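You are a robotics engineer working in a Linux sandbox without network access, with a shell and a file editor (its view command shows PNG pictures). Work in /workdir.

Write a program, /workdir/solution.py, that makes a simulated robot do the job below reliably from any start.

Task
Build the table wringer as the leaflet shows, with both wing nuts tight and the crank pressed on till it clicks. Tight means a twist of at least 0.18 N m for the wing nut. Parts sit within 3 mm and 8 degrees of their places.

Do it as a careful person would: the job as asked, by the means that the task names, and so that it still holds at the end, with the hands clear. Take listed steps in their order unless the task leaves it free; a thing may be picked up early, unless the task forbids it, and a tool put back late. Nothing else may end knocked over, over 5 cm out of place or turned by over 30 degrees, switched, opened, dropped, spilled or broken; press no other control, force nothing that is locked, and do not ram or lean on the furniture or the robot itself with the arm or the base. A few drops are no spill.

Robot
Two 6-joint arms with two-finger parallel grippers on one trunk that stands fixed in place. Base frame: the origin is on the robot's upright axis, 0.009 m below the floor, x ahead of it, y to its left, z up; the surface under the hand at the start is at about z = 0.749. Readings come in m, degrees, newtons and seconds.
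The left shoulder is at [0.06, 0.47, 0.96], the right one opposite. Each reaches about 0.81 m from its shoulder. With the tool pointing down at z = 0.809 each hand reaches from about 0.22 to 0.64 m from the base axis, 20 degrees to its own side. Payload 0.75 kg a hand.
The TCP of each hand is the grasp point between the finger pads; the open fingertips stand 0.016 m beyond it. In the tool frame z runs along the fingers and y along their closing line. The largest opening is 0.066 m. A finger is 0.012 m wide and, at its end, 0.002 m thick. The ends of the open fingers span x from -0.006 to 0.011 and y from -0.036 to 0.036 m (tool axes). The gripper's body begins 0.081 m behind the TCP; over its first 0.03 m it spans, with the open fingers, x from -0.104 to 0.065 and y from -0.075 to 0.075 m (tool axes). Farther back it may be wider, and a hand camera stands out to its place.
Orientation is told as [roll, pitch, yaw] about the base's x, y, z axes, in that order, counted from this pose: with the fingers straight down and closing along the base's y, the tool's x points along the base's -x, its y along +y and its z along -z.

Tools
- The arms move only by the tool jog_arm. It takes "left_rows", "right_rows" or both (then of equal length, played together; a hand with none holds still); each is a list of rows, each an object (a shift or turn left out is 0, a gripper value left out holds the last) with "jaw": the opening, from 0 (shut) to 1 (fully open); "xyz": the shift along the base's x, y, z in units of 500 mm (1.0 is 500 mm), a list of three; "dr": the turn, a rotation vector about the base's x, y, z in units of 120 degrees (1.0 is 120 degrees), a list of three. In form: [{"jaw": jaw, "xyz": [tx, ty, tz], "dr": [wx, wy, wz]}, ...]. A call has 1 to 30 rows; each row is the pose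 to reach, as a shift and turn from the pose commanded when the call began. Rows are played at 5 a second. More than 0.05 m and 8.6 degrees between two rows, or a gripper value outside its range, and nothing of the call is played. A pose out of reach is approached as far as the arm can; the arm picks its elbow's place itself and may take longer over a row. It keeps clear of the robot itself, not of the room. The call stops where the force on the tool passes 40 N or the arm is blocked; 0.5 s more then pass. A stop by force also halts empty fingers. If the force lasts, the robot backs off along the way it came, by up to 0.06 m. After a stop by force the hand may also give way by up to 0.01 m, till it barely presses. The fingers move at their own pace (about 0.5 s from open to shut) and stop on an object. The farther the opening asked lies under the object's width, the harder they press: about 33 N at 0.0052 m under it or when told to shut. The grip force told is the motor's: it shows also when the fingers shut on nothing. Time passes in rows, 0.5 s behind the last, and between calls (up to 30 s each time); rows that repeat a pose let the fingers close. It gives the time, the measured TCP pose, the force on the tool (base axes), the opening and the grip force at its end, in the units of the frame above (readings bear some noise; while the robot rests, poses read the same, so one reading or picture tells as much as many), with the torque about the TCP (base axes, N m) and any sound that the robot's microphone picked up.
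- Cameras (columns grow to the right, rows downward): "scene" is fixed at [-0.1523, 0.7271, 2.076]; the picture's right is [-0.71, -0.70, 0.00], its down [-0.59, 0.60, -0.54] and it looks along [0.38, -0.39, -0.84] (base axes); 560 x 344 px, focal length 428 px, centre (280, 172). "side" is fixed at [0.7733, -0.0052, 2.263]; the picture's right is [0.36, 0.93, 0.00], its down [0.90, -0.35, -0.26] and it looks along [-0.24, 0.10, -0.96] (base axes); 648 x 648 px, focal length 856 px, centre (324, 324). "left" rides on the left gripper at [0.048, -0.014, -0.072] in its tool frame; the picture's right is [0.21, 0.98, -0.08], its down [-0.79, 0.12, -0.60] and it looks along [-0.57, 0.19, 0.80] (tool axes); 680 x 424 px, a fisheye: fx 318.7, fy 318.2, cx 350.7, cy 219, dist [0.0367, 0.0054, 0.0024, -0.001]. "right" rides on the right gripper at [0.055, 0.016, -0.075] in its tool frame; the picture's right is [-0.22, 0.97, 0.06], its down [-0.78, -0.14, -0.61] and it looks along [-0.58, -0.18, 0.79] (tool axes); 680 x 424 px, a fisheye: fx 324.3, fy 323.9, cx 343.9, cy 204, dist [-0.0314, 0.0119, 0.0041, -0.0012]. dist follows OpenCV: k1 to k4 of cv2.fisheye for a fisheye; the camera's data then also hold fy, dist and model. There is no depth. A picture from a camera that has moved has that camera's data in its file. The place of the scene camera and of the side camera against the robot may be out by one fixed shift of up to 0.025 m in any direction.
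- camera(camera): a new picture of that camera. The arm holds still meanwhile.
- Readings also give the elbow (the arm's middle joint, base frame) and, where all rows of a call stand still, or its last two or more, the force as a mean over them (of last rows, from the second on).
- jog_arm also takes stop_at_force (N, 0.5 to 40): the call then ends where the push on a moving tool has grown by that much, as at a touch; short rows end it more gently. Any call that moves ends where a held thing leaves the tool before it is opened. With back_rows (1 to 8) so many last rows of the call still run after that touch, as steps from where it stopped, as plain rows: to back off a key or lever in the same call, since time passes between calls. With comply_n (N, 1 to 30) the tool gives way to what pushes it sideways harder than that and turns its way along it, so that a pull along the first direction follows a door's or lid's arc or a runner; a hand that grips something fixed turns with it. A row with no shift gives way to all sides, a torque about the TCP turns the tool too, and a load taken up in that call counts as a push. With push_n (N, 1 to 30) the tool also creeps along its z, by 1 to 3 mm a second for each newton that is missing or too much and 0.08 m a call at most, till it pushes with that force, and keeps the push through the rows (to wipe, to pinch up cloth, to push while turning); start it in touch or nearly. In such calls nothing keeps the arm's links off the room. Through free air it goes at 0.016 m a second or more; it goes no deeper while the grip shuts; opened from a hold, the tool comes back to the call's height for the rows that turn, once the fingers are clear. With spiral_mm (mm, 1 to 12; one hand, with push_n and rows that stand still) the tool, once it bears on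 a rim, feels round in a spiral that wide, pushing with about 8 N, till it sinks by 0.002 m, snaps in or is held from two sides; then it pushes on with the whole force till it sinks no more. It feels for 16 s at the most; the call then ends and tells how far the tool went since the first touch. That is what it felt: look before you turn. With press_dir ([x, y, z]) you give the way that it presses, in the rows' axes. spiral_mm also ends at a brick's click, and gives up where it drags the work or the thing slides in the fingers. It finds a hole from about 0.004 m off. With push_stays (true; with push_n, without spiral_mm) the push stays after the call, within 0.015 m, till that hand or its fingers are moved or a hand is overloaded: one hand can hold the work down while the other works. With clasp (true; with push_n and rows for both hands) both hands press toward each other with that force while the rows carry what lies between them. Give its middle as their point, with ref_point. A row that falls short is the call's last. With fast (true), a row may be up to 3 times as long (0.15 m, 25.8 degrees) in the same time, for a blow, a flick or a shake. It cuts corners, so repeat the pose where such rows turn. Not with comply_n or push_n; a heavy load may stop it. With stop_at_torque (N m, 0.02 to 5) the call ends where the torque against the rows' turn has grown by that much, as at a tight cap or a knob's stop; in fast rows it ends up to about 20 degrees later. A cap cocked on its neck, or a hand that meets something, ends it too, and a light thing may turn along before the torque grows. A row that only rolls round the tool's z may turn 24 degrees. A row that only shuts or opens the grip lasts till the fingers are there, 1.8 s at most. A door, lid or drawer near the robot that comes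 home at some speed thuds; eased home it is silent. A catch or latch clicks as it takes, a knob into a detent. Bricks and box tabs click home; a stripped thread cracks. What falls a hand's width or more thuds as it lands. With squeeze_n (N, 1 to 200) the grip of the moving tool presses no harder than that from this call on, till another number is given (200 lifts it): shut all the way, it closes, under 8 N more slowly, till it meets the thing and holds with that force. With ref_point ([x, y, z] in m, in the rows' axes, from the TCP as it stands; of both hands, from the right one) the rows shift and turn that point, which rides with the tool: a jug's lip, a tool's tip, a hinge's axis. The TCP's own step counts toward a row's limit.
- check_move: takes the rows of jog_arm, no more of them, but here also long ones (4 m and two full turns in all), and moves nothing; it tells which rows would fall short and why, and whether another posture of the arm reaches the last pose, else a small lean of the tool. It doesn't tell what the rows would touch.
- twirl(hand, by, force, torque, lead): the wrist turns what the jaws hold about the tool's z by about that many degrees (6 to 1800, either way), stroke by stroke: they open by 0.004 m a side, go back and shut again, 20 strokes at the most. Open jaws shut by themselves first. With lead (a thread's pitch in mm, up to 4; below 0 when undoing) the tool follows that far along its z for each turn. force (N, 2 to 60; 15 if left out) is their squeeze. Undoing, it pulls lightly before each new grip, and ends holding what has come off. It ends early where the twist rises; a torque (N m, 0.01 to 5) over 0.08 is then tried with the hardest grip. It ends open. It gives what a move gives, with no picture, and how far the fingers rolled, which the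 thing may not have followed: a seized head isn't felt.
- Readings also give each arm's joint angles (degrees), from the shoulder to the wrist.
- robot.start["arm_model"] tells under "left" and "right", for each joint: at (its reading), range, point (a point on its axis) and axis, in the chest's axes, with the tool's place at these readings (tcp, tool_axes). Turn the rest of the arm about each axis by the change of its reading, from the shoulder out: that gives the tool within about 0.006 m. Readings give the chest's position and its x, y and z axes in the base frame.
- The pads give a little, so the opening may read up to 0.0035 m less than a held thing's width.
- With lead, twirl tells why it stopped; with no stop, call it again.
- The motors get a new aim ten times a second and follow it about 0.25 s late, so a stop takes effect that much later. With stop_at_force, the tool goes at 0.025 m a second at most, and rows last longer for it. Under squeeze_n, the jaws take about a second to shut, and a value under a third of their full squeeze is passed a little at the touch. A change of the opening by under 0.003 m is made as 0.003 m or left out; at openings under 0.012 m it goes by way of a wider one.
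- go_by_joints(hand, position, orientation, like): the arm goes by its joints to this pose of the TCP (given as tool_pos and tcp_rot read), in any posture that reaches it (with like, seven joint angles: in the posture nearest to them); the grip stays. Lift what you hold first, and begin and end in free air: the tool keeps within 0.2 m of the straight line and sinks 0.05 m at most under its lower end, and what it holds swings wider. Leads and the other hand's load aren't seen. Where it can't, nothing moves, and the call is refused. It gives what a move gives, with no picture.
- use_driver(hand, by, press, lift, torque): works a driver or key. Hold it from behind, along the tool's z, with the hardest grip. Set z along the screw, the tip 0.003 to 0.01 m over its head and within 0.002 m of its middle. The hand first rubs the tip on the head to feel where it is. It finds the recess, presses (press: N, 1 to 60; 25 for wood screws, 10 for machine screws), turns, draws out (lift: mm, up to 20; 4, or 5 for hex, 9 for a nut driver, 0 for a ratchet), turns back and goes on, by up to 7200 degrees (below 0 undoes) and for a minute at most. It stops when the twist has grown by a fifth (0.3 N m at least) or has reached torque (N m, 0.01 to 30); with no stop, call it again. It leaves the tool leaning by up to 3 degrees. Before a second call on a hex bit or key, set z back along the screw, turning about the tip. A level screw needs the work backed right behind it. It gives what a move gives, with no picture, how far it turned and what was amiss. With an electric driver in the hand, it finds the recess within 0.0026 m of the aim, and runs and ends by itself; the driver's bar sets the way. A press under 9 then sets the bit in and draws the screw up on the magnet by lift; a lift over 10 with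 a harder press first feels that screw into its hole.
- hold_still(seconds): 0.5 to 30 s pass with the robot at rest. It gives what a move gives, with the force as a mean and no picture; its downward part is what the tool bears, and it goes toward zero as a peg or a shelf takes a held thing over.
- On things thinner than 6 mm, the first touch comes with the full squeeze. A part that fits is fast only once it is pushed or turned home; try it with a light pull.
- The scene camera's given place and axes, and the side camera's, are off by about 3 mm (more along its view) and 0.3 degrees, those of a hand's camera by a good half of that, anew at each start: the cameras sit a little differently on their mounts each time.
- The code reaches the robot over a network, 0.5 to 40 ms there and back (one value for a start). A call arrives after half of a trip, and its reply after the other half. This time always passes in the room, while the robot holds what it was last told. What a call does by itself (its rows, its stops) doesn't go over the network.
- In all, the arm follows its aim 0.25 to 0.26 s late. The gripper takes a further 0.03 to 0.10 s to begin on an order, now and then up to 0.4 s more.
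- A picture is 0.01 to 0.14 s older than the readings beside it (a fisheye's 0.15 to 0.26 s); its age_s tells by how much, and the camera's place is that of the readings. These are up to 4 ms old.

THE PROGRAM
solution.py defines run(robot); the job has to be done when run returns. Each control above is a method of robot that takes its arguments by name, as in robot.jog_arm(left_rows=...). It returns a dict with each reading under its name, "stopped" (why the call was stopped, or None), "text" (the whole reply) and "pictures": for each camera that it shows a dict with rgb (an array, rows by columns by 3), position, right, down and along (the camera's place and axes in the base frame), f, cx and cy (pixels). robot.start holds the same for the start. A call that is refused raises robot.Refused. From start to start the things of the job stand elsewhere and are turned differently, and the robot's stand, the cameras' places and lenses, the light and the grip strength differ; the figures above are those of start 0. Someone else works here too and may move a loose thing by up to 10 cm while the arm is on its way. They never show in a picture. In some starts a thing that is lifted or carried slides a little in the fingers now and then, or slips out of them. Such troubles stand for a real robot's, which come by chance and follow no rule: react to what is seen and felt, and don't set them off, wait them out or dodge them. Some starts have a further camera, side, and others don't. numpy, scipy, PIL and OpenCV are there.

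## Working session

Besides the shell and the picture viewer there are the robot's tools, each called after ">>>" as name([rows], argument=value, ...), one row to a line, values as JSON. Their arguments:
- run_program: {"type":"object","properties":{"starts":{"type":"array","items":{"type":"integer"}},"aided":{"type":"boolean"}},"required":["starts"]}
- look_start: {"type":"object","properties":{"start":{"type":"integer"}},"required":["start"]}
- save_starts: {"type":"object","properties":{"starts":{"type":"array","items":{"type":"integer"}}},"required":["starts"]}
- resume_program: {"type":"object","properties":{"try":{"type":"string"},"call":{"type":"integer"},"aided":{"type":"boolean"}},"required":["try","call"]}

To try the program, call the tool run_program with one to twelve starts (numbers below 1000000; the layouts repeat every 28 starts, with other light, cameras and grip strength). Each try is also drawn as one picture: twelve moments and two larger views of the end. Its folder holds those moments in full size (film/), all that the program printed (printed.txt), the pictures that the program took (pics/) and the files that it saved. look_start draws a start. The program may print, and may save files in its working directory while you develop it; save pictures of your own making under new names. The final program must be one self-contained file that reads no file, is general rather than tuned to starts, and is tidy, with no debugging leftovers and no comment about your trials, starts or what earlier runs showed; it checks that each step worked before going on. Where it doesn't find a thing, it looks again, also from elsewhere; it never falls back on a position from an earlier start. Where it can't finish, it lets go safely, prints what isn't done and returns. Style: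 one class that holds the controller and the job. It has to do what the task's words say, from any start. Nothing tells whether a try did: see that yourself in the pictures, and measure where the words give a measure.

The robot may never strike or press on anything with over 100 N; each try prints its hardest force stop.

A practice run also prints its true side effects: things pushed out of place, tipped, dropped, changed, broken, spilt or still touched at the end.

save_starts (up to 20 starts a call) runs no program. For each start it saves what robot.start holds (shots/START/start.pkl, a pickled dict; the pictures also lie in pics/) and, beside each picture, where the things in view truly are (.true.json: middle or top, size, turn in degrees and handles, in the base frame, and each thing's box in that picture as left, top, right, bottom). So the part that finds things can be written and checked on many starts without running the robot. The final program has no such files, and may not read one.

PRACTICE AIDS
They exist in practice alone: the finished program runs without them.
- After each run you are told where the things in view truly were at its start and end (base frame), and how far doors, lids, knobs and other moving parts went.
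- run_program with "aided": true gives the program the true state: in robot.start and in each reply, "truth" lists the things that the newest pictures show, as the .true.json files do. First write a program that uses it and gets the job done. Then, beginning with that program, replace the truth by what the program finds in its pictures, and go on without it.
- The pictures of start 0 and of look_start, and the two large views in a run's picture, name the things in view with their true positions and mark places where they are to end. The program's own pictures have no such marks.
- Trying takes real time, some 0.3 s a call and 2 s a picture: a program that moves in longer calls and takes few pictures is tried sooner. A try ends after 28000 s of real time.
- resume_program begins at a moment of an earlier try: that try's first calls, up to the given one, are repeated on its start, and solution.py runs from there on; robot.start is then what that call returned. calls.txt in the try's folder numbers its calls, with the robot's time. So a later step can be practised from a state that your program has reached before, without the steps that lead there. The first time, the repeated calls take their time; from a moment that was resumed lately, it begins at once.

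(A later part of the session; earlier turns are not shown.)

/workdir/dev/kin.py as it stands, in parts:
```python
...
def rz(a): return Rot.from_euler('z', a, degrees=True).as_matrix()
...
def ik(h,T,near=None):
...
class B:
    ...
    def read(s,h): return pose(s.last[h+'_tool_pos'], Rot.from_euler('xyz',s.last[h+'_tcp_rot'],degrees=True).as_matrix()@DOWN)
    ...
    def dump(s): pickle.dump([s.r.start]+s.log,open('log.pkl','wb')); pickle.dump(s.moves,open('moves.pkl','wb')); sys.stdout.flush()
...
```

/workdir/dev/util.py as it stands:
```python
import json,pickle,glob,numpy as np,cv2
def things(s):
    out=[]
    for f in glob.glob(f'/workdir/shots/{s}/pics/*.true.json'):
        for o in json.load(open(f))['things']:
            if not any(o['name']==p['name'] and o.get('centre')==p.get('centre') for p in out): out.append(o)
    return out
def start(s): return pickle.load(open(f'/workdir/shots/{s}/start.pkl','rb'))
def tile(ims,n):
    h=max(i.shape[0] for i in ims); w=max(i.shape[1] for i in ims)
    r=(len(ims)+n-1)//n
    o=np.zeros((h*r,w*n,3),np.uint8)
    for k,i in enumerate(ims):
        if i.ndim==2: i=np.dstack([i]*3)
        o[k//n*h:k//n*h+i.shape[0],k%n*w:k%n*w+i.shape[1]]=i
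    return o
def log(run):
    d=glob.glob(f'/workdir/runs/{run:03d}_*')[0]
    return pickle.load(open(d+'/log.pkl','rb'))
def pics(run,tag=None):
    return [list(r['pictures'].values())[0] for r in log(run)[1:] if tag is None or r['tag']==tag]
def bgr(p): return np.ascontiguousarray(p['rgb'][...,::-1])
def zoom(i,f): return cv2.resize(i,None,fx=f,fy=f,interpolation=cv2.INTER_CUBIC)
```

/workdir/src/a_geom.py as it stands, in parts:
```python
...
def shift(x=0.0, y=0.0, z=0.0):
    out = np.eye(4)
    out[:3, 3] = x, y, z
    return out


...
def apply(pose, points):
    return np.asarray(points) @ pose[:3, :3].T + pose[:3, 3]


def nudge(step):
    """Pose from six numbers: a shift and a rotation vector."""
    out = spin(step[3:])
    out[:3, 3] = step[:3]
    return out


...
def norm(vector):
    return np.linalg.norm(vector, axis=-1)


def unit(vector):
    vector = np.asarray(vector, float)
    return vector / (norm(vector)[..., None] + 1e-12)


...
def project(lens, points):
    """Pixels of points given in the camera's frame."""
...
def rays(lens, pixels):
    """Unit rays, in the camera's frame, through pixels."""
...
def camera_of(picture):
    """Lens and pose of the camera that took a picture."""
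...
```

View /workdir/dev/b.png

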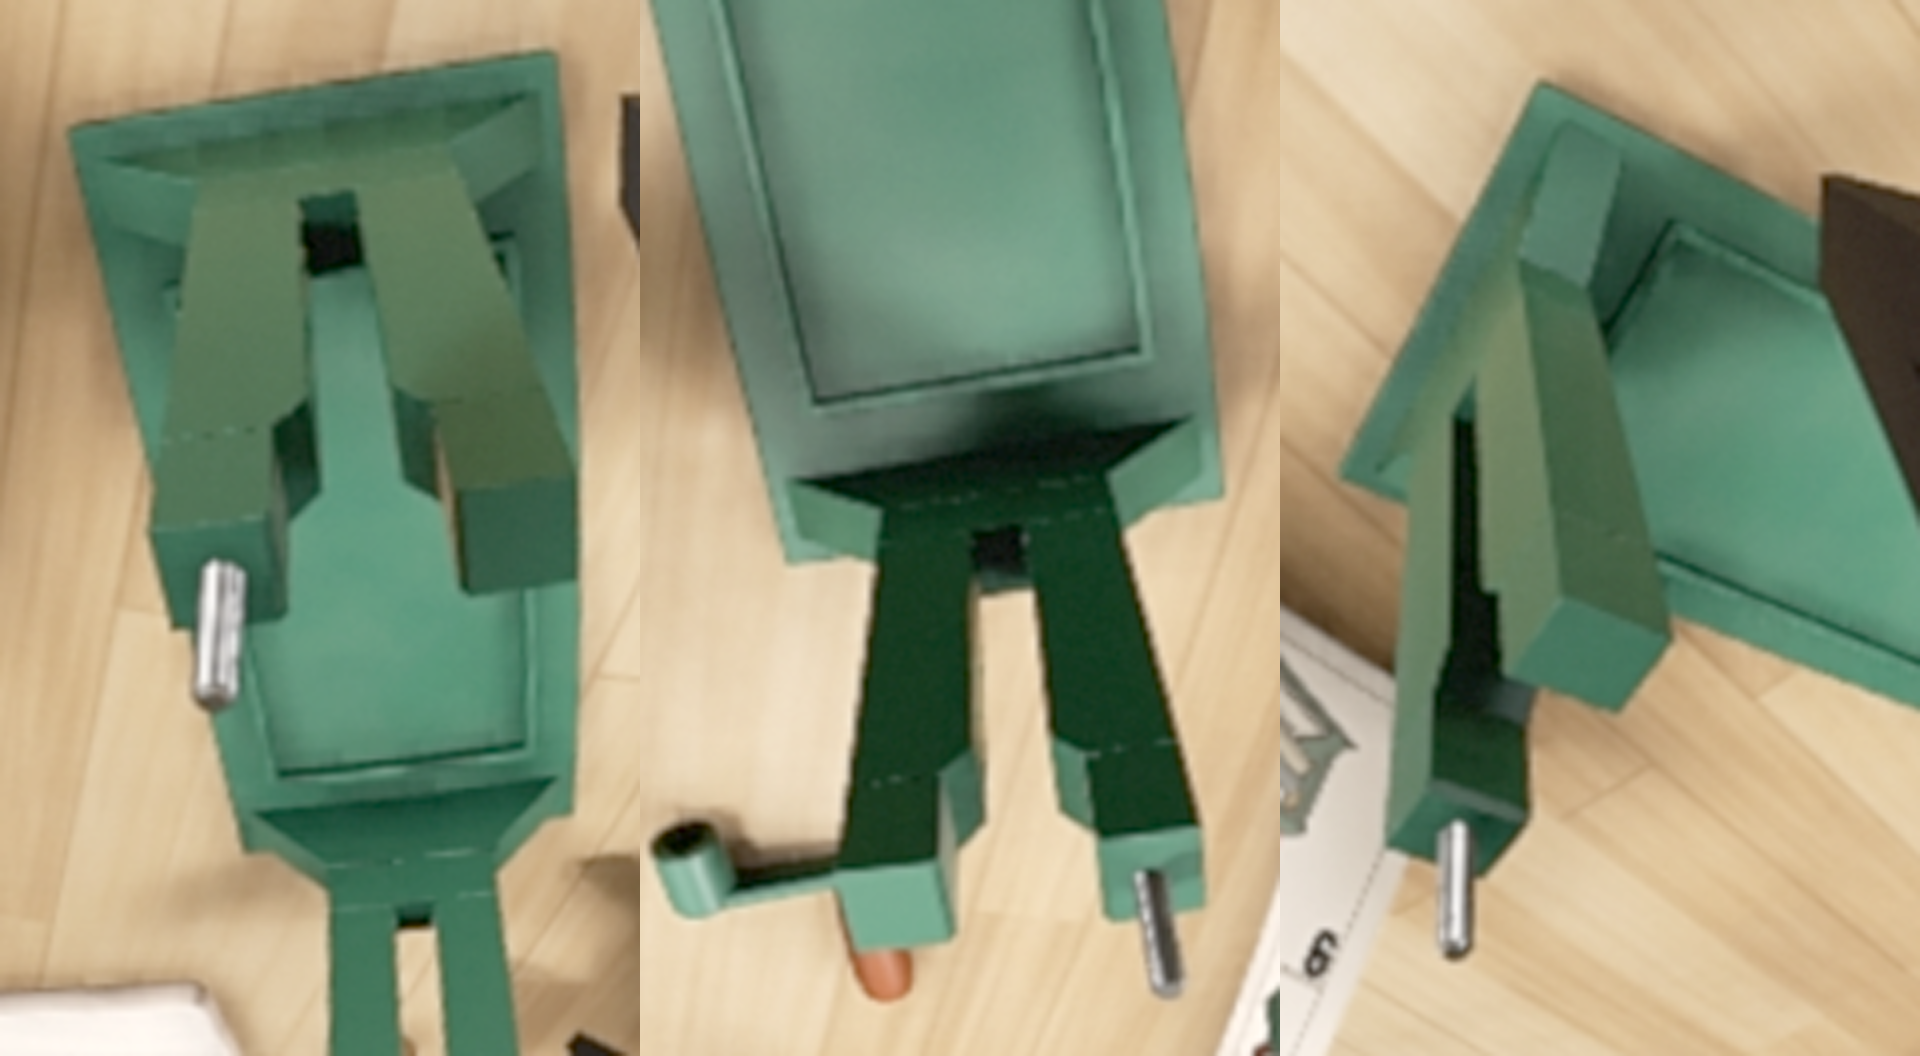

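```bash
cd /workdir; cat > src/b_shape.py <<'E'
# ---------------------------------------------------------------- shapes made of convex solids

def solid(corners, paint, lines=(), cones=()):
    planes = np.unique(np.round(ConvexHull(corners).equations, 7), axis=0)
    return Record(corners=np.array(corners, float), planes=planes, paint=paint,
                  lines=list(lines), cones=list(cones))


def loft(low, high, paint):
    """Convex solid between two polygons with matching corners."""
    low, high = np.array(low, float), np.array(high, float)
    lines = [*zip(low, np.roll(low, 1, 0)), *zip(high, np.roll(high, 1, 0)), *zip(low, high)]
    return solid(np.vstack([low, high]), paint, lines)


def prism(polygon, axis, low, high, paint):
    polygon = np.array(polygon, float)
    return loft(np.insert(polygon, axis, low, 1), np.insert(polygon, axis, high, 1), paint)


def box(x0, x1, y0, y1, z0, z1, paint):
    return prism([(x0, y0), (x1, y0), (x1, y1), (x0, y1)], 2, z0, z1, paint)


def circle(centre, axis, radius, count=20):
    a = np.arange(count) * 2 * np.pi / count
    return centre + np.insert(radius * np.column_stack([np.cos(a), np.sin(a)]), axis, 0, 1)


def lathe(origin, axis, profile, paint, bores=()):
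    """Convex solid of revolution; profile and bores are (height, radius) pairs."""
    along = np.eye(3)[axis]
    lines = []
    for height, radius in [profile[0], profile[-1], *bores]:
        ring = circle(origin + height * along, axis, radius * 1.01)
        lines += zip(ring, np.roll(ring, 1, 0))
    cones = [(origin + h0 * along, origin + h1 * along, r0, r1)
             for (h0, r0), (h1, r1) in zip(profile, profile[1:])]
    corners = np.vstack([circle(origin + h * along, axis, r, 12) for h, r in profile])
    return solid(corners, paint, lines, cones)


def shape(solids, scale, step=2.0):
    """Joins solids given in millimetres and samples their edges every step millimetres."""
    size = scale * MM
    points, tangents, rims = [], [], []
    for item in solids:
        for a, b in item.lines:
            count = max(1, round(norm(b - a) / step))
            points += [a + (b - a) * (i + 0.5) / count for i in range(count)]
            tangents += [unit(b - a)] * count
        for a, b, r0, r1 in item.cones:
            count = round(norm(b - a) / step)
            for t in (np.arange(count) + 0.5) / max(count, 1):
                rims.append([*((a + (b - a) * t) * size), *unit(b - a),
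                             (r0 + (r1 - r0) * t) * size, (r1 - r0) / norm(b - a)])
    corners = np.vstack([item.corners for item in solids]) * size
    low, high = corners.min(0), corners.max(0)
    return Record(points=np.array(points) * size, tangents=np.array(tangents),
                  rims=np.array(rims).reshape(-1, 8), corners=corners, low=low, high=high,
                  centre=(low + high) / 2, radius=norm(high - low) / 2,
                  planes=np.vstack([item.planes for item in solids]) * [1, 1, 1, size],
                  starts=np.cumsum([0] + [len(item.planes) for item in solids[:-1]]),
                  paints=np.array([PAINTS.index(item.paint) for item in solids]))


def cast(form, eye, directions):
    """Distance to, and paint of, the first solid that each ray from eye meets."""
    distance, paint = np.full(len(directions), np.inf), np.zeros(len(directions), int)
    offset = form.centre - eye
    near = np.flatnonzero(offset @ offset - (directions @ offset) ** 2 < form.radius ** 2)
    if len(near):
        slope = (directions[near] @ form.planes[:, :3].T + 1e-12).astype(np.float32)
        t = -(form.planes[:, :3] @ eye + form.planes[:, 3]).astype(np.float32) / slope
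        enter = np.maximum.reduceat(np.where(slope < 0, t, 0), form.starts, 1)
        leave = np.minimum.reduceat(np.where(slope > 0, t, np.inf), form.starts, 1)
        enter[enter >= leave] = np.inf
        distance[near], paint[near] = enter.min(1), form.paints[enter.argmin(1)]
    return distance, np.where(np.isfinite(distance), paint, 0)


def cast_all(bodies, directions):
    """As cast, from a camera, for (shape, pose in the camera's frame) pairs."""
    distance, paint = np.full(len(directions), np.inf), np.zeros(len(directions), int)
    for form, pose in bodies:
        far, colour = cast(form, inv(pose)[:3, 3], directions @ pose[:3, :3])
        paint, distance = np.where(far < distance, colour, paint), np.minimum(far, distance)
    return distance, paint


def contour(form, eye):
    """Points and tangents of the sharp edges and of the round solids' outlines seen from eye."""
    points, tangents = [form.points], [form.tangents]
    centre, axis, radius, slope = np.split(form.rims, [3, 6, 7], 1)
    height = ((eye - centre) * axis).sum(1, keepdims=True)
    across = eye - centre - height * axis
    cosine = (radius + slope * height) / (norm(across)[:, None] + 1e-9)
    exists = np.abs(cosine[:, 0]) < 0.95
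    sine = np.sqrt(np.clip(1 - cosine ** 2, 0, 1))
    for side in (1, -1):
        out = unit(across) * cosine + side * np.cross(axis, unit(across)) * sine
        points.append((centre + radius * out)[exists])
        tangents.append(unit(axis + slope * out)[exists])
    return np.vstack(points), np.vstack(tangents)


def outline(view, form, pose, others=(), spacing=3.0):
    """The edge points of a shape that show in a view, with the paints on both their sides."""
    points, tangents = contour(form, inv(pose)[:3, 3])
    seen = apply(pose, points)
    pixels = project(view.lens, seen)
    along = project(view.lens, apply(pose, points + 1e-4 * tangents)) - pixels
    keep = sample(view.clear, pixels) > 0.9
    keep &= norm(along) * norm(seen) > 0.25e-4 * view.lens.fx
    index = np.flatnonzero(keep)
    bodies = [(form, pose), *others]
    index = index[cast_all(bodies, unit(seen[index]))[0] > norm(seen[index]) - 0.4 * MM]
    cell = np.column_stack([pixels[index] // spacing, np.abs(unit(along[index]))[:, 0] > 0.7])
    index = index[np.unique(cell @ [4096, 2, 1], return_index=True)[1]]
    normals = unit(along[index]) @ [[0, 1], [-1, 0]]
    beside = pixels[index] + np.array([-1.6, -0.8, 0.8, 1.6])[:, None, None] * normals
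    beams = rays(view.lens, beside.reshape(-1, 2))
    distance, paint = cast_all(bodies, beams)
    hits = (beams * np.minimum(distance, 9.0)[:, None]).reshape(4, -1, 3)
    paint = paint.reshape(4, -1)
    chords = unit(np.diff(hits, axis=0))
    flat = ((chords[0] * chords[1]).sum(1) > 0.97) & ((chords[1] * chords[2]).sum(1) > 0.97)
    real = (paint[0] != paint[3]) | ~flat
    index = index[real]
    return Record(index=index, points=points[index], tangents=tangents[index],
                  pixels=pixels[index], normals=normals[real], paints=paint[[0, 3]][:, real])


def sample(image, pixels):
    """Bilinear samples of an image; zero outside it."""
    flat = pixels.reshape(-1, 2).astype(np.float32)
    count = len(flat)
    flat = np.pad(flat, ((0, 1024 - count % 1024), (0, 0))).reshape(-1, 1024, 2)
    out = cv2.remap(image, flat, None, cv2.INTER_LINEAR)
    return out.reshape(-1, *image.shape[2:])[:count].reshape(pixels.shape[:-1] + image.shape[2:])


E
cat > dev/cal.py <<'E'
import sys
from util import *
for f in ('a_geom','b_shape'): exec(open(f'/workdir/src/{f}.py').read())
from scipy.optimize import least_squares
np.set_printoptions(suppress=True,precision=2,linewidth=200)
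PAINTS=['none','green','steel','wood','brass','red','cream','grey','white','black']
FRAME=dict(bx=155,by=68,bt=8,cx=135,ct=10,fy=62,fz=40,py=32,sy=6.5,sz=55,z1=145,z2=151,ty=12,top=180,uy=22,ur=3,uz=206,rx=102,ry=47,rw=3,rz=12,ux=135)
def frame(**d):
    d=Record(**d); S=[box(-d.bx,d.bx,-d.by,d.by,0,d.bt,'green')]
    for e in (1,-1):
        x0,x1=e*d.cx-d.ct,e*d.cx+d.ct
        S+=[box(e*d.rx,e*(d.rx+d.rw),-d.ry-d.rw,d.ry+d.rw,d.bt,d.rz,'green'),box(-d.rx,d.rx,e*d.ry,e*(d.ry+d.rw),d.bt,d.rz,'green')]
        S+=[prism([(-d.fy,d.bt),(d.fy,d.bt),(d.py,d.fz),(-d.py,d.fz)],0,x0,x1,'green'),box(x0,x1,-d.sy,d.sy,d.fz,d.sz,'green')]
        for s in (1,-1):
            S+=[prism([(s*d.sy,d.fz),(s*d.py,d.fz),(s*d.py,d.z2),(s*d.ty,d.z2),(s*d.sy,d.z1)],0,x0,x1,'green'),box(x0,x1,s*d.ty,s*d.py,d.z2,d.top,'green')]
        S+=[lathe((e*d.ux,d.uy,0),2,[(d.top,d.ur),(d.uz-1,d.ur),(d.uz,d.ur-1)],'steel')]
    return S
def mkview(p):
    lens,pose=camera_of(p); im=cv2.GaussianBlur(p['rgb'].astype(np.float32),(0,0),0.7)
    s=cv2.GaussianBlur(im,(0,0),1.0)
    green=np.clip(((s[...,1]+4)/(s[...,0]+4)-1.0)/0.15,0,1)
    dark=((s.max(2)<45)&(green<0.5)).astype(np.uint8); dark=cv2.morphologyEx(dark,cv2.MORPH_OPEN,np.ones((9,9)))
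    n,lab,st,_=cv2.connectedComponentsWithStats(dark); dark=np.isin(lab,[i for i in range(1,n) if st[i,4]>2500]).astype(np.uint8)
    clear=1-cv2.dilate(dark,np.ones((9,9))).astype(np.float32); clear[:3]=clear[-3:]=0
    return Record(lens=lens,pose=pose,image=im,clear=clear,green=green,raw=p['rgb'])
def measure(v,o,L,usegreen=True):
    t=np.arange(-L-3,L+3.01,0.5); px=o.pixels[:,None]+t[None,:,None]*o.normals[:,None]
    c=sample(v.image,px); g=np.zeros(c.shape[:2]); g[:,1:-1]=norm(c[:,2:]-c[:,:-2])
    rel=g/(c.mean(2)+25); w=rel/(rel+0.08)
    gr=sample(v.green,px); lo=np.roll(gr,5,1); hi=np.roll(gr,-5,1)
    if usegreen:
      for side,m in ((0,lo),(1,hi)):
        isg=(o.paints[side]==1)[:,None]; st=(o.paints[side]==2)[:,None]
        w=w*np.where(isg,0.05+m,np.where(st,1,1.05-m))
    w*=sample(v.clear,px)
    pk=(g>=np.roll(g,1,1))&(g>np.roll(g,-1,1))&(np.abs(t)<=L)
    w=w*pk; j=(w*np.exp(-0.5*(t/L)**2*2)).argmax(1).clip(1,len(t)-2); i=np.arange(len(j))
    a,b,c_=g[i,j-1],g[i,j],g[i,j+1]; d=t[j]+0.5*np.clip(0.5*(a-c_)/(a-2*b+c_-1e-9),-1,1)
    return o.pixels+d[:,None]*o.normals, w[i,j]
def fit(v,form,T,Ls,sig=(.02,.02,.02,.1,.1,.1),sil=False):
    T0=T.copy(); C=shift(*form.centre)
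    for L in Ls:
        o=outline(v,form,T); q,w=measure(v,o,L)
        if L>6 and sil: w=w*(o.paints[0]!=o.paints[1])
        for it in range(4):
            f=lambda x:((project(v.lens,apply(T@C@nudge(x)@inv(C),o.points))-q)*o.normals).sum(1)
            r=f(np.zeros(6)); J=np.stack([(f(e*1e-5)-r)/1e-5 for e in np.eye(6)],1)
            s=max(L/4,.5); W=w/(1+(r/s)**2)/s**2/4
            P=np.diag(1/np.array(sig)**2); e=gap(inv(T0@C)@T@C,np.eye(4))
            x=-np.linalg.solve(J.T@(J*W[:,None])+P,J.T@(W*r)+P@e); T=T@C@nudge(x)@inv(C)
    return T,float((w*(np.abs(r)<1)).sum()/len(w))
def draw(v,form,T,z=3,crop=None,gam=.7):
    o=outline(v,form,T,spacing=1.5); im=zoom((255*(v.raw[...,::-1]/255.)**gam).astype(np.uint8),z)
    for p in o.pixels: cv2.circle(im,tuple(np.round((p+.5)*z-.5).astype(int).tolist()),1,(255,0,255),-1)
    if crop:
        c=((o.pixels.min(0)+o.pixels.max(0))/2*z).astype(int); return cv2.getRectSubPix(im,crop,(float(c[0]),float(c[1])))
    return im
def calibrate(fn,D,free,items,L=2.5,step=2.0,rounds=3,sig=(.02,.02,.02,.1,.1,.1),pri=3.0):
    """items: [view,T,k]; linearised joint fit of dims + poses"""
    for rd in range(rounds):
        H=np.eye(len(free))/pri**2; g=np.zeros(len(free)); ks=set(it[2] for it in items)
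        base={k:shape(fn(**D),k,step) for k in ks}; var={}
        for k in ks:
            var[k]=[]
            for n in free:
                for e in (1e-4,-1e-4):
                    f2=shape(fn(**{**D,n:D[n]+e}),k,step)
                    if len(f2.points)==len(base[k].points) and len(f2.rims)==len(base[k].rims) and np.abs(f2.points-base[k].points).max()<1e-5: break
                var[k].append((f2,e))
        rs=[]
        for it in items:
            v,T,k=it; form=base[k]; T,sc=fit(v,form,T,[L,L],sig); it[1]=T
            o=outline(v,form,T); q,w=measure(v,o,L); eye=inv(T)[:3,3]; C=shift(*form.centre)
            f=lambda P,x=np.zeros(6):((project(v.lens,apply(T@C@nudge(x)@inv(C),P))-q)*o.normals).sum(1)
            r=f(o.points); Jp=np.stack([(f(o.points,e*1e-5)-r)/1e-5 for e in np.eye(6)],1)
            Jd=np.stack([(f(contour(f2,eye)[0][o.index])-r)/e for f2,e in var[k]],1)
            s=max(L/3,.6); W=w/(1+(r/s)**2)/s**2/4; A=Jp.T@(Jp*W[:,None])+np.diag(1/np.array(sig)**2); Bm=Jp.T@(Jd*W[:,None])
            H+=Jd.T@(Jd*W[:,None])-Bm.T@np.linalg.solve(A,Bm); g+=Jd.T@(W*r)-Bm.T@np.linalg.solve(A,Jp.T@(W*r)); rs.append(sc)
        x=-np.linalg.solve(H,g)*1.3
        for n,d in zip(free,x): D[n]=float(D[n]+d)
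    sd=np.sqrt(np.diag(np.linalg.inv(H)))
    print('score %.2f'%np.mean(rs),' '.join('%s=%.2f(%.2f)'%(n,D[n],s) for n,s in zip(free,sd)))
    return D
def truth_pose(r,name,near=None):
    c=[o for o in r['truth'] if name in o['name']]
    o=c[0] if near is None else min(c,key=lambda o:norm(np.array(o['centre'][:2])-near))
    return shift(*o['centre'][:2],o['foot_top_z'][0])@rz(o['yaw'])
E
cd dev; cat > c1.py <<'E'
from cal import *
import time
items=[];recs=[]
D={n:v+np.random.rand()*.01 for n,v in FRAME.items()}
for run,tag,k in ((5,'frameR',.942),(6,'cal',1.075)):
    form=shape(frame(**D),k,3)
    for r in log(run)[1:]:
        if r['tag']!=tag: continue
        v=mkview(list(r['pictures'].values())[0])
        try: W=truth_pose(r,'frame')
        except IndexError: pass
        T=inv(v.pose)@W; t=time.time()
        T,sc=fit(v,form,T,[40,30,20,12,8,5,3],sil=True)
        e=gap(W@inv(T),v.pose); print(run,'%.2f'%sc,e[:3]*1e3,np.degrees(e[3:]),'%.2f'%(time.time()-t)) if len(items)%4==0 else 0
        items.append([v,T,k]); recs.append((r,W))
cv2.imwrite('a.png',tile([draw(items[i][0],shape(frame(**D),items[i][2],3),items[i][1],2,(900,800)) for i in (4,8,20,26)],2))
pickle.dump((items,recs),open('frame_items.pkl','wb'))
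E
python3 c1.py
```

```text
5 0.65 [-2.28  0.21 -5.66] [ 1.88 -2.08 -0.67] 0.12
5 0.59 [-0.12  1.64 -2.9 ] [ 1.89 -2.03 -0.45] 0.13
5 0.62 [-6.5   6.25  1.27] [ 1.4  -1.71 -0.96] 0.15
5 0.61 [-4.79  0.88 -0.58] [ 2.89 -1.23 -0.7 ] 0.14
6 0.59 [ 4.99  1.24 -0.36] [-0.88  3.52  0.94] 0.13
6 0.59 [-2.15  2.51  0.07] [-0.79  2.5   1.89] 0.13
6 0.63 [ 1.82 16.88 -5.41] [-2.54  3.15  0.64] 0.11
6 0.58 [ 2.19  7.01 -4.68] [-1.92  2.73  2.2 ] 0.14
6 0.59 [ 3.29  7.1  -5.96] [-2.06  2.67  2.27] 0.11
6 0.51 [ 1.27  3.42 -1.87] [-1.37  3.37  0.03] 0.12
6 0.53 [1.57 1.35 1.26] [-1.11  2.83  1.13] 0.16
```

View /workdir/dev/a.png

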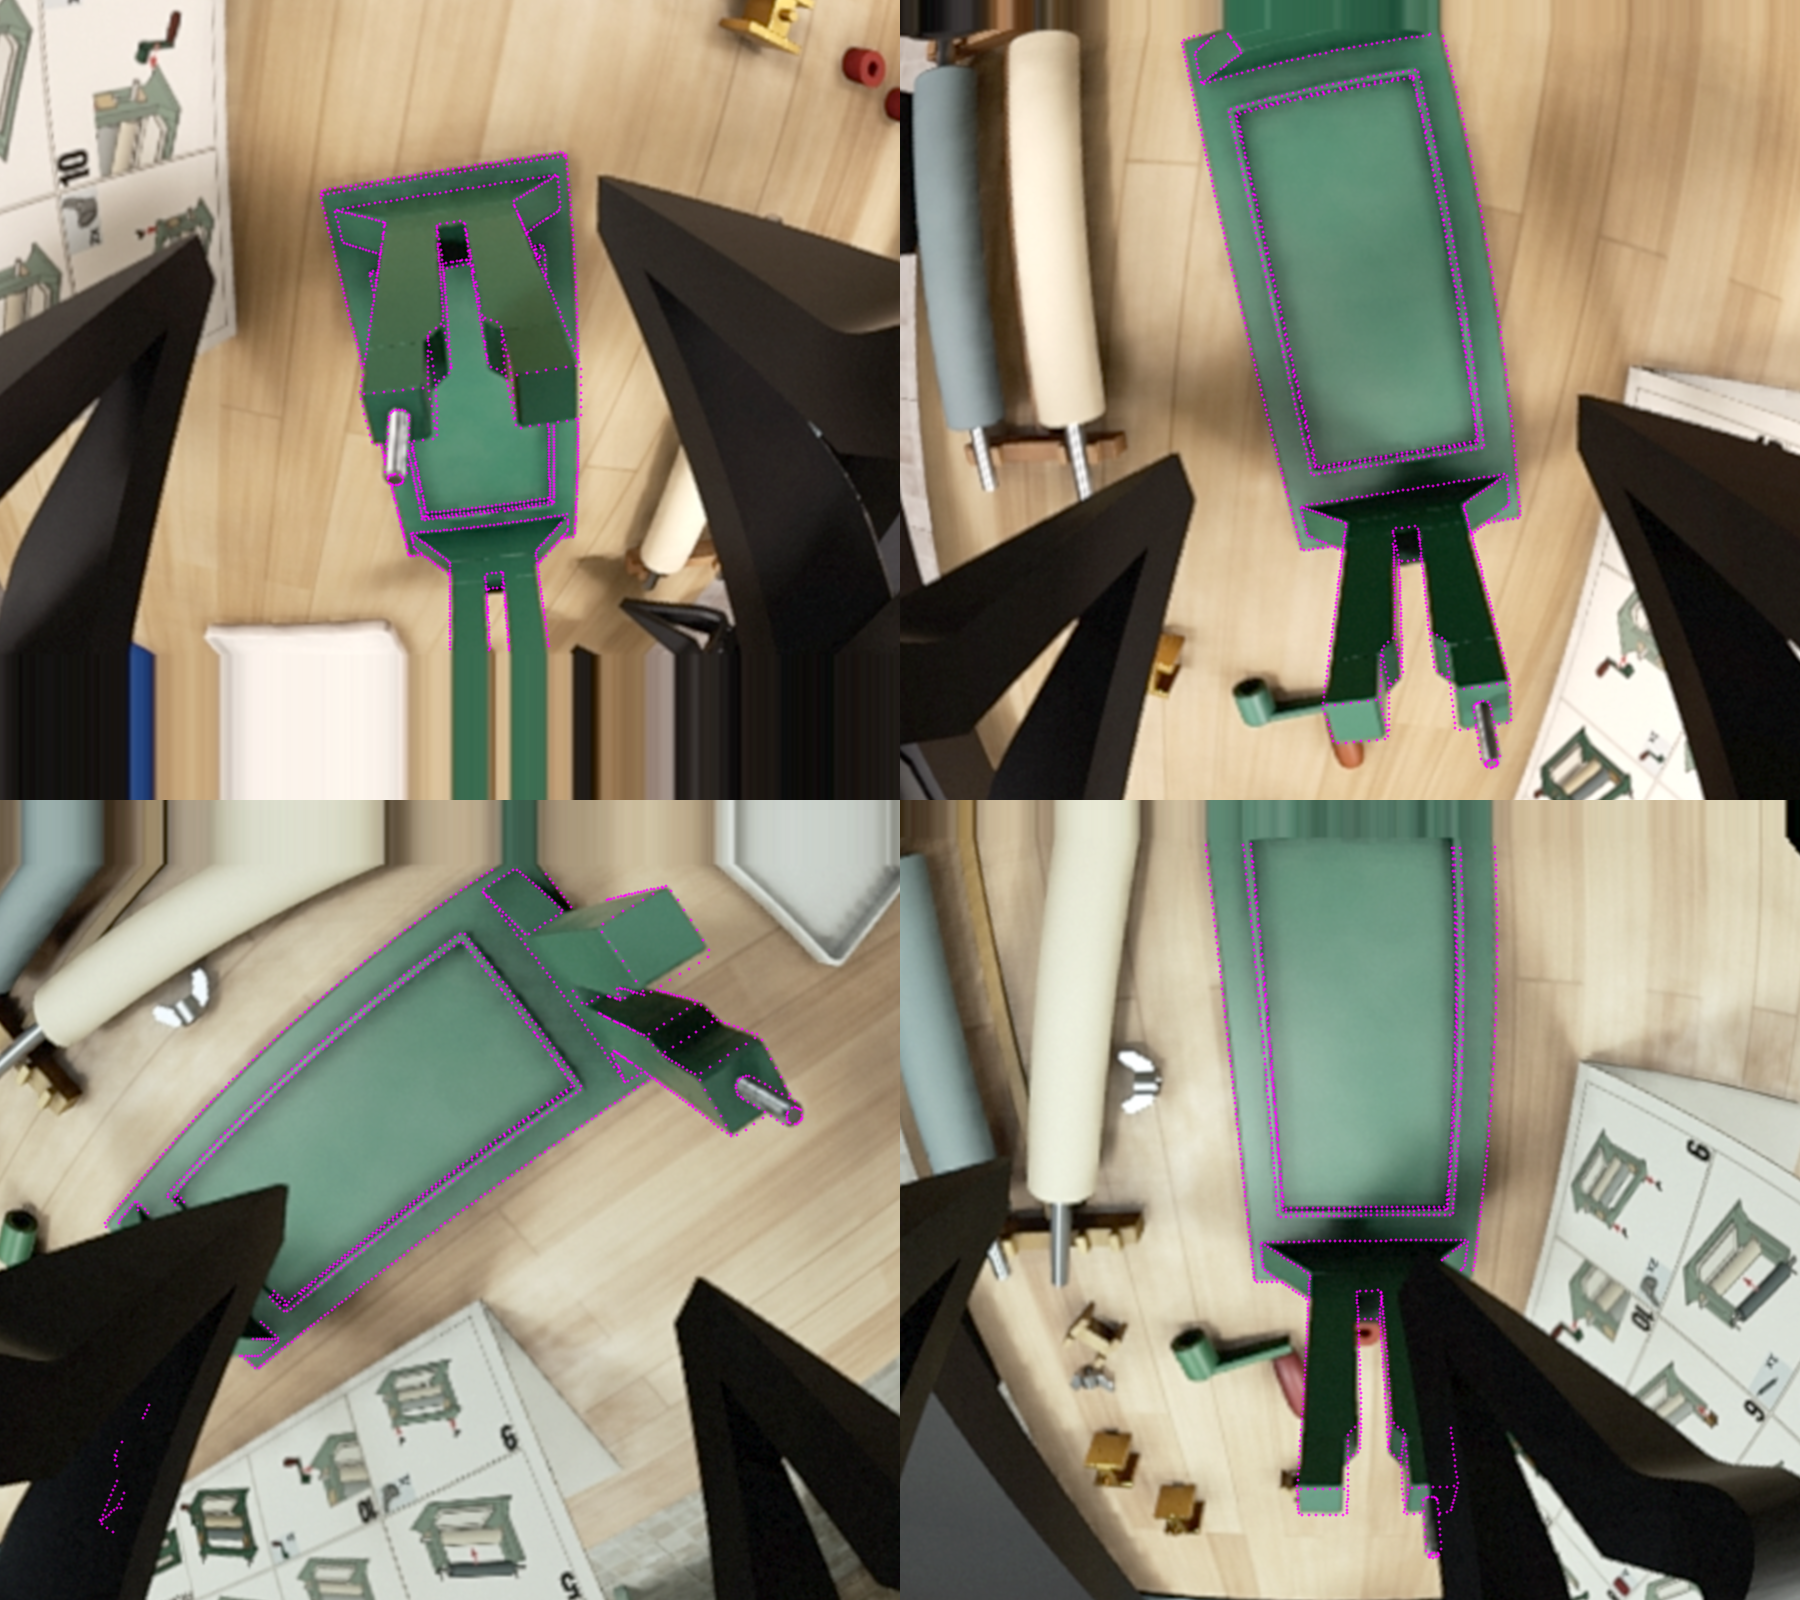

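```bash
cd /workdir/dev; cat > c2.py <<'E'
from cal import *
import kin
items,recs=pickle.load(open('frame_items.pkl','rb'))
D={n:v+np.random.rand()*.01 for n,v in FRAME.items()}
free=[n for n in D if n not in('bx',)]
D=calibrate(frame,D,free,items,L=4,step=3,rounds=4)
D=calibrate(frame,D,free,items,L=2,step=3,rounds=4)
pickle.dump((items,recs),open('frame_items2.pkl','wb'))
calibrate(frame,dict(D),free,[list(i) for i in items[:14]],L=2,step=3,rounds=4)
calibrate(frame,dict(D),free,[list(i) for i in items[14:]],L=2,step=3,rounds=4)
for (v,T,k),(r,W) in list(zip(items,recs))[14::1]:
    h='left'; R=kin.pose(r[h+'_tool_pos'], Rotation.from_euler('xyz',r[h+'_tcp_rot'],degrees=True).as_matrix()@kin.DOWN)
    M=inv(R)@v.pose; tr=W@inv(T)@inv(M); q=np.delete(r[h+'_joint angles'],2)*[-1,1,1,-1,1,-1]
    e=gap(tr,R); qt=kin.ik(h,tr,q)
    print(np.round(q),np.round(e[:3]*1e3,1),np.round(np.degrees(e[3:]),1),None if qt is None else np.round(qt-q,1),np.round(M[:3,3]*1e3,1))
E
python3 c2.py | tr -s ' '
```

```text
score 0.70 by=68.08(0.08) bt=3.02(0.50) cx=135.18(0.13) ct=9.75(0.04) fy=61.59(0.17) fz=35.67(0.57) py=30.77(0.06) sy=6.98(0.06) sz=56.29(0.61) z1=144.22(0.60) z2=152.62(0.60) ty=13.03(0.07) top=176.09(0.53) uy=21.63(0.11) ur=2.72(0.06) uz=202.27(0.58) rx=103.46(0.14) ry=48.31(0.08) rw=-0.25(0.13) rz=7.29(0.50) ux=135.24(0.17)
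score 0.70 by=68.07(0.04) bt=3.19(0.28) cx=135.18(0.07) ct=9.79(0.02) fy=61.62(0.09) fz=35.44(0.32) py=30.77(0.03) sy=6.98(0.03) sz=56.00(0.35) z1=144.18(0.34) z2=152.46(0.34) ty=13.01(0.04) top=176.08(0.30) uy=21.54(0.06) ur=2.86(0.03) uz=202.33(0.33) rx=102.58(0.07) ry=48.12(0.04) rw=0.45(0.07) rz=7.93(0.28) ux=135.24(0.09)
score 0.75 by=67.92(0.07) bt=3.18(0.32) cx=135.12(0.10) ct=9.76(0.03) fy=61.54(0.16) fz=35.57(0.42) py=30.68(0.05) sy=6.97(0.06) sz=56.67(0.48) z1=144.43(0.46) z2=152.73(0.44) ty=12.90(0.07) top=176.37(0.37) uy=21.33(0.10) ur=2.91(0.05) uz=202.55(0.41) rx=102.21(0.14) ry=47.99(0.09) rw=0.40(0.14) rz=8.10(0.32) ux=135.12(0.14)
score 0.71 by=68.16(0.05) bt=3.26(0.64) cx=135.25(0.09) ct=9.80(0.03) fy=61.68(0.12) fz=35.32(0.66) py=30.82(0.04) sy=6.98(0.04) sz=55.87(0.68) z1=144.19(0.68) z2=152.48(0.68) ty=13.05(0.05) top=176.10(0.65) uy=21.63(0.07) ur=2.81(0.04) uz=202.39(0.67) rx=102.53(0.10) ry=48.38(0.06) rw=-0.05(0.11) rz=8.08(0.64) ux=135.39(0.12)
[-13. 10. 90. -11. 65. -12.] [ 0.7 0.3 -7.7] [-1.4 3.3 1. ] [ 0.9 2.1 -1.6 -2. 2.4 -0.4] [ 52.7 -11.6 -74.2]
[-11. 11. 77. 4. 75. -12.] [ 0.8 0.6 -11.7] [-1.5 2.9 1.4] [ 0.8 1.9 -0.9 -1.9 1.5 -0.5] [ 52.6 -12.1 -74.2]
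[-20. 18. 66. -9. 82. -21.] [-0.3 1.6 -8.4] [-0.9 3.3 0.7] [ 0.9 1.7 -1.2 -1.9 2.3 -0.5] [ 52.7 -11.8 -74.1]
[-0. 4. 89. -7. 88. 30.] [ 0.4 -1.1 -6.7] [-1.8 2.6 1.3] [ 0.8 1.7 -0.7 -1.8 1.4 -0.7] [ 52.8 -11.8 -74.1]
[-30. 4. 86. 7. 87. 1.] [-2.6 4.1 -8.4] [-0.7 3.1 1.7] [ 1.4 0.9 0.3 -2.2 1.2 -0.1] [ 53. -12. -74.2]
[-2. 4. 83. 5. 87. 28.] [-0.5 0.7 -9.1] [-1.7 2.4 1.8] [ 1. 1.5 -0.4 -1.8 1.2 -0.8] [ 52.4 -11.8 -74.1]
[-18. 18. 74. 6. 87. 42.] [-2.5 4.1 -8.2] [-1. 2.9 1.8] [ 1.2 1.3 -0.4 -1.8 1.6 -0.4] [ 52.9 -11.8 -74.2]
[-19. 15. 71. 11. 102. 42.] [-1.7 4.2 -7.3] [-1. 2.5 1.7] [ 1.4 0.9 0.1 -1.8 1. -0.4] [ 52.6 -12. -74.1]
[-14. 18. 68. -6. 95. 45.] [-2. 3.6 -6.8] [-0.8 3. 1.1] [ 1.1 1.2 -0.4 -1.5 1.8 -0.4] [ 52.9 -11.9 -74.1]
[-14. 16. 73. -9. 76. 75.] [-1.2 3.3 -8.4] [-1.5 3.5 1.1] [ 1.2 1.6 -1. -2.2 2.4 -0.3] [ 53.1 -11.7 -74.1]
[-12. 26. 52. -14. 103. 76.] [-1.9 3.3 -5.7] [-1. 2.9 0.6] [ 0.9 1.2 -0.4 -1.7 1.9 -0.6] [ 52.9 -11.8 -74. ]
[-11. 15. 72. -11. 106. 78.] [-1.3 3.3 -4.5] [-1.3 2.9 0.7] [ 1.3 1.2 -0.3 -1.8 1.7 -0. ] [ 52.8 -11.5 -74.2]
[-21. 19. 72. -0. 95. 98.] [-2.3 3.6 -5.7] [-0.7 3.2 1.6] [ 1.2 1.3 -0.6 -1.9 1.9 -0.4] [ 52.9 -11.9 -73.8]
[-16. 35. 36. -8. 120. 100.] [-4. 5.2 -8.9] [-0.1 3.3 0.7] [ 0.9 0.5 1.6 -1.2 1. -0.4] [ 52.8 -11.8 -74.5]
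[ -8. 16. 75. 13. 90. 113.] [-0.4 2.9 -8.4] [-1.9 2.7 2.1] [ 1.4 2. -1.5 -2.3 2.2 -0.3] [ 52.6 -11.9 -73.9]
[-16. 15. 69. 13. 101. 136.] [ 0.1 5.8 -9.5] [-1.4 2.8 1.9] [ 1.8 1.5 -0.6 -2.1 1.4 -0.1] [ 52.6 -11.8 -74.5]
[-16. 24. 59. 8. 101. 136.] [-1.2 6.2 -8.3] [-1.1 3.1 1.7] [ 1.5 1.5 -0.7 -2. 2. -0.2] [ 52.8 -11.8 -74.1]
[ -2. 12. 73. -11. 86. 147.] [ 1.2 2.7 -8. ] [-1.6 3.1 0.7] [ 1.1 2.2 -1.5 -1.6 2.4 -0.3] [ 52.8 -11.6 -74.2]
[-5. 12. 88. 12. 64. 94.] [ 0.9 4.2 -11.3] [-2. 2.6 2.2] [ 1.3 2.2 -1.7 -2.3 2. -0.3] [ 53. -11.8 -74.1]
[-25. 26. 52. 15. 95. 79.] [ -1.1 7.1 -10.2] [-1.3 2.9 1.6] [ 1.6 0.8 0.2 -2.3 1.2 -0.3] [ 52.8 -11.7 -74. ]
[-24. 26. 54. 9. 111. 79.] [-0.4 6.2 -6. ] [-0.8 2.4 1.5] [ 1.5 0.9 -0.2 -1.7 1.3 -0.2] [ 52.7 -12.3 -74.2]
[ -9. 7. 81. -12. 81. 41.] [-0.3 0.6 -8.3] [-1.5 3.1 0.4] [ 1. 1.7 -0.7 -1.9 1.9 -0.1] [ 52.8 -11.8 -74.2]
[-20. 10. 79. -10. 76. 30.] [-2. 1.4 -8.3] [-1.2 3.4 0.4] [ 1.1 1.3 -0.4 -2.4 1.9 0.4] [ 52.5 -11.9 -74.1]
[ -5. 21. 71. 8. 102. 44.] [-1.8 1.2 -6.3] [-1.4 2.4 1.8] [ 1. 1.4 -0.7 -1.8 1.6 -0.7] [ 52.7 -12. -74.6]
[-16. 16. 67. 1. 105. -15.] [-2. 2.2 -5.7] [-0.8 2.9 1.2] [ 1. 1.2 -0.5 -1.6 1.8 -0.4] [ 52.8 -11.8 -74.2]
[ 3. 9. 86. -11. 91. 4.] [ 0.4 -1.5 -4.6] [-1.6 2.7 1.1] [ 0.6 1.9 -1.2 -1.5 1.9 -0.8] [ 52.7 -12. -74.4]
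[-12. 19. 62. 1. 104. -12.] [-2. 1.3 -6.3] [-1.2 2.9 1. ] [ 0.9 1.4 -0.6 -1.8 1.8 -0.3] [ 52.7 -12. -74.1]
[-11. 13. 76. 13. 97. -50.] [-0.2 1.3 -8.3] [-1. 2.7 1.8] [ 1. 1.8 -1.1 -1.5 1.8 -0.6] [ 52.9 -12.2 -74.1]
[ -6. 14. 71. -10. 96. -47.] [-0. -0. -6.6] [-0.8 3.1 0.9] [ 0.5 2. -1.3 -1.2 2.2 -1. ] [ 52.9 -12.3 -74. ]
[-23. 21. 61. 4. 85. -63.] [-0.7 2.9 -9.3] [-1.1 3.9 1. ] [ 1.2 1.9 -1.6 -2.4 2.8 0. ] [ 52.7 -11.9 -74. ]
```

```bash
cd /workdir/dev; python3 - <<'E'
s=open('../src/b_shape.py').read()
a=s.index("    beside = pixels[index]"); b=s.index("    index = index[real]")
s=s[:a]+'''    beside = pixels[index] + np.array([-3, -1.8, -0.6, 0.6, 1.8, 3])[:, None, None] * normals
    beams = rays(view.lens, beside.reshape(-1, 2))
    distance, paint = cast_all(bodies, beams)
    paint = paint.reshape(6, -1)
    chords = unit(np.diff((beams * np.minimum(distance, 9.0)[:, None]).reshape(6, -1, 3), axis=0))
    smooth = (chords[1:] * chords[:-1]).sum(2) > 0.97
    crease = smooth[0] & smooth[3] & ~(smooth[1] & smooth[2]) & (paint[2] > 0)
    real = (paint[0] == paint[2]) & (paint[3] == paint[5]) & ((paint[2] != paint[3]) | crease)
'''+s[b:].replace("paint[[0, 3]]","paint[2:4]")
open('../src/b_shape.py','w').write(s)
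s=open('cal.py').read()
s=s.replace("FRAME=dict(bx=155,by=68,bt=8,cx=135,ct=10,fy=62,fz=40,py=32,sy=6.5,sz=55,z1=145,z2=151,ty=12,top=180,uy=22,ur=3,uz=206,rx=102,ry=47,rw=3,rz=12,ux=135)","GAM=[1.0]\nFRAME=dict(bx=155,by=68,bt=7,cx=135,ct=10,fy=62,fz=39,py=31,sy=6.75,sz=60,z1=148,z2=156,ty=12.75,top=180,uy=21.6,ur=3,uz=206,rx=101.5,ry=46.5,rw=3,rz=12,ux=135)")
s=s.replace("return Record(lens=lens,pose=pose,image=im,","lin=cv2.GaussianBlur(255*(p['rgb'].astype(np.float32)/255)**GAM[0],(0,0),0.7)\n    return Record(lens=lens,pose=pose,image=lin,")
s=s.replace("rel=g/(c.mean(2)+25)","rel=g/(c.mean(2)+25/GAM[0]**2)/GAM[0]")
open('cal.py','w').write(s)
E
cat > c3.py <<'E'
from cal import *
import kin
items,recs=pickle.load(open('frame_items2.pkl','rb'))
for gam in (1.0,1.6,2.2):
    GAM[0]=gam
    its=[[mkview(list(r['pictures'].values())[0]),it[1]@shift(z=-.004),it[2]] for it,(r,W) in zip(items,recs)]
    D={n:v+np.random.rand()*.01 for n,v in FRAME.items()}
    free=[n for n in D if n not in('bx','uz')]
    D=calibrate(frame,D,free,its,L=2,step=3,rounds=4)
form=shape(frame(**D),1.075,3); last=None
for r in log(6)[1:]:
    if r['tag']!='step': continue
    v=mkview(r['pictures']['left']); W=recs[-1][1]
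    T,sc=fit(v,form,inv(v.pose)@W if last is None else inv(v.pose)@last,[40,30,20,12,8,5,3,2,2],sil=True); last=v.pose@T
    h='left'; R=kin.pose(r[h+'_tool_pos'], Rotation.from_euler('xyz',r[h+'_tcp_rot'],degrees=True).as_matrix()@kin.DOWN)
    M=inv(R)@v.pose; tr=W@inv(T)@inv(M); q=np.delete(r[h+'_joint angles'],2)*[-1,1,1,-1,1,-1]
    e=gap(tr,R); qt=kin.ik(h,tr,q)
    print('%.2f'%sc,np.round(r['cmd'][h][:3,3]*1e3,1),np.round(q,1),np.round(e[:3]*1e3,1),np.round(qt-q,2))
E
python3 c3.py | tr -s ' '
```

```text
score 0.73 by=68.05(0.04) bt=6.09(0.21) cx=135.45(0.07) ct=9.82(0.02) fy=61.73(0.10) fz=37.73(0.25) py=30.84(0.03) sy=7.00(0.04) sz=58.60(0.29) z1=146.87(0.26) z2=155.09(0.25) ty=13.06(0.04) top=178.86(0.19) uy=21.50(0.07) ur=2.78(0.04) rx=102.28(0.11) ry=47.35(0.10) rw=2.54(0.12) rz=13.16(0.58) ux=135.51(0.10)
score 0.71 by=68.11(0.04) bt=6.21(0.22) cx=135.23(0.07) ct=9.85(0.02) fy=61.77(0.10) fz=38.46(0.26) py=30.92(0.03) sy=6.90(0.04) sz=59.02(0.31) z1=147.20(0.27) z2=155.24(0.26) ty=12.99(0.04) top=179.05(0.19) uy=21.48(0.07) ur=2.84(0.04) rx=101.82(0.12) ry=46.76(0.14) rw=3.10(0.18) rz=12.95(0.70) ux=135.28(0.10)
score 0.67 by=68.19(0.04) bt=6.35(0.22) cx=135.09(0.08) ct=9.89(0.02) fy=61.80(0.10) fz=38.95(0.26) py=30.98(0.04) sy=6.84(0.04) sz=59.39(0.33) z1=147.48(0.28) z2=155.29(0.27) ty=12.94(0.04) top=179.23(0.19) uy=21.48(0.07) ur=2.90(0.04) rx=101.50(0.12) ry=46.39(0.13) rw=3.42(0.20) rz=12.97(0.77) ux=135.14(0.10)
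0.66 [511.7 424. 997.4] [-5.9 20.6 75.2 -0. 85.4 1.2] [-0.6 0.1 -3.4] [ 0.72 1.91 -2.3 -1.62 2.98 -0.68]
0.65 [515.7 424. 997.4] [-5.8 20.5 75. -0. 85.4 1.3] [-0.7 -0.1 -4. ] [ 0.69 1.92 -2.05 -1.64 2.83 -0.71]
0.64 [521.7 424. 997.4] [-5.8 21.2 73.1 -0. 86.1 1.4] [-0.8 -0.2 -4. ] [ 0.74 1.79 -1.94 -1.65 2.69 -0.79]
0.63 [517.7 424. 997.4] [-5.8 21.2 73.6 -0. 86. 1.4] [-0.4 -0.2 -3.3] [ 0.74 1.87 -2.18 -1.62 2.79 -0.78]
0.66 [511.7 424. 997.4] [-5.8 20.5 75.6 -0. 85.3 1.4] [ 0.1 -0.1 -4.5] [ 0.75 2.15 -2.36 -1.63 2.91 -0.75]
0.65 [507.7 424. 997.4] [-5.8 19.9 76.6 -0. 85. 1.4] [-0.4 -0. -3.8] [ 0.72 1.91 -2.15 -1.58 2.79 -0.79]
0.65 [511.7 428. 997.4] [-5.5 19.8 76.5 -0. 84.8 1.7] [-0.8 -0.2 -4. ] [ 0.72 1.77 -1.86 -1.62 2.7 -0.76]
0.64 [511.7 434. 997.4] [-4.7 19.8 76.4 -0. 85. 2.4] [-0.5 -1.3 -4.2] [ 0.62 1.94 -2.13 -1.69 2.77 -0.68]
0.62 [511.7 430. 997.4] [-4.8 19.8 76.4 -0. 85. 2.3] [-0.3 0.6 -4.3] [ 0.82 1.96 -2.16 -1.7 2.79 -0.71]
0.65 [511.7 424. 997.4] [-5.7 19.8 76.4 -0. 85. 1.4] [-0.5 1.3 -4. ] [ 0.87 1.84 -2.01 -1.62 2.71 -0.66]
0.64 [511.7 420. 997.4] [-6.1 19.8 76.4 -0. 85. 1. ] [-0.7 1. -3.9] [ 0.88 1.84 -2.06 -1.62 2.75 -0.72]
0.65 [ 511.7 424. 1001.4] [-5.9 19.8 75.6 -0. 85.6 1.2] [-0.9 -0.3 -4.8] [ 0.7 1.77 -1.8 -1.65 2.62 -0.66]
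0.66 [ 511.7 424. 1007.4] [-5.8 19.8 74.4 -0. 86.7 1.3] [-0.7 -0.4 -4.4] [ 0.66 1.85 -1.98 -1.62 2.78 -0.74]
0.66 [ 511.7 424. 1003.4] [-5.8 19.8 74.4 -0. 86.6 1.3] [-0.8 0.1 -4.1] [ 0.71 1.79 -1.92 -1.65 2.69 -0.71]
0.65 [511.7 424. 997.4] [-5.8 19.8 75.4 -0. 85.3 1.3] [-0.6 -0.1 -3.4] [ 0.73 1.82 -2.08 -1.64 2.86 -0.67]
0.65 [511.7 424. 993.4] [-5.8 19.8 76.2 -0. 84.5 1.3] [-0.5 -0. -3.7] [ 0.7 1.89 -2.13 -1.67 2.84 -0.7 ]
0.65 [511.7 424. 997.4] [-5.8 19.8 76.4 0.1 84.7 1.1] [-0.7 0.2 -4.2] [ 0.74 1.89 -2.04 -1.65 2.84 -0.67]
0.66 [511.7 424. 997.4] [-5.7 19.8 76.2 -0. 84.6 1.3] [-0.6 -0.2 -3.9] [ 0.7 1.82 -1.94 -1.64 2.68 -0.8 ]
```

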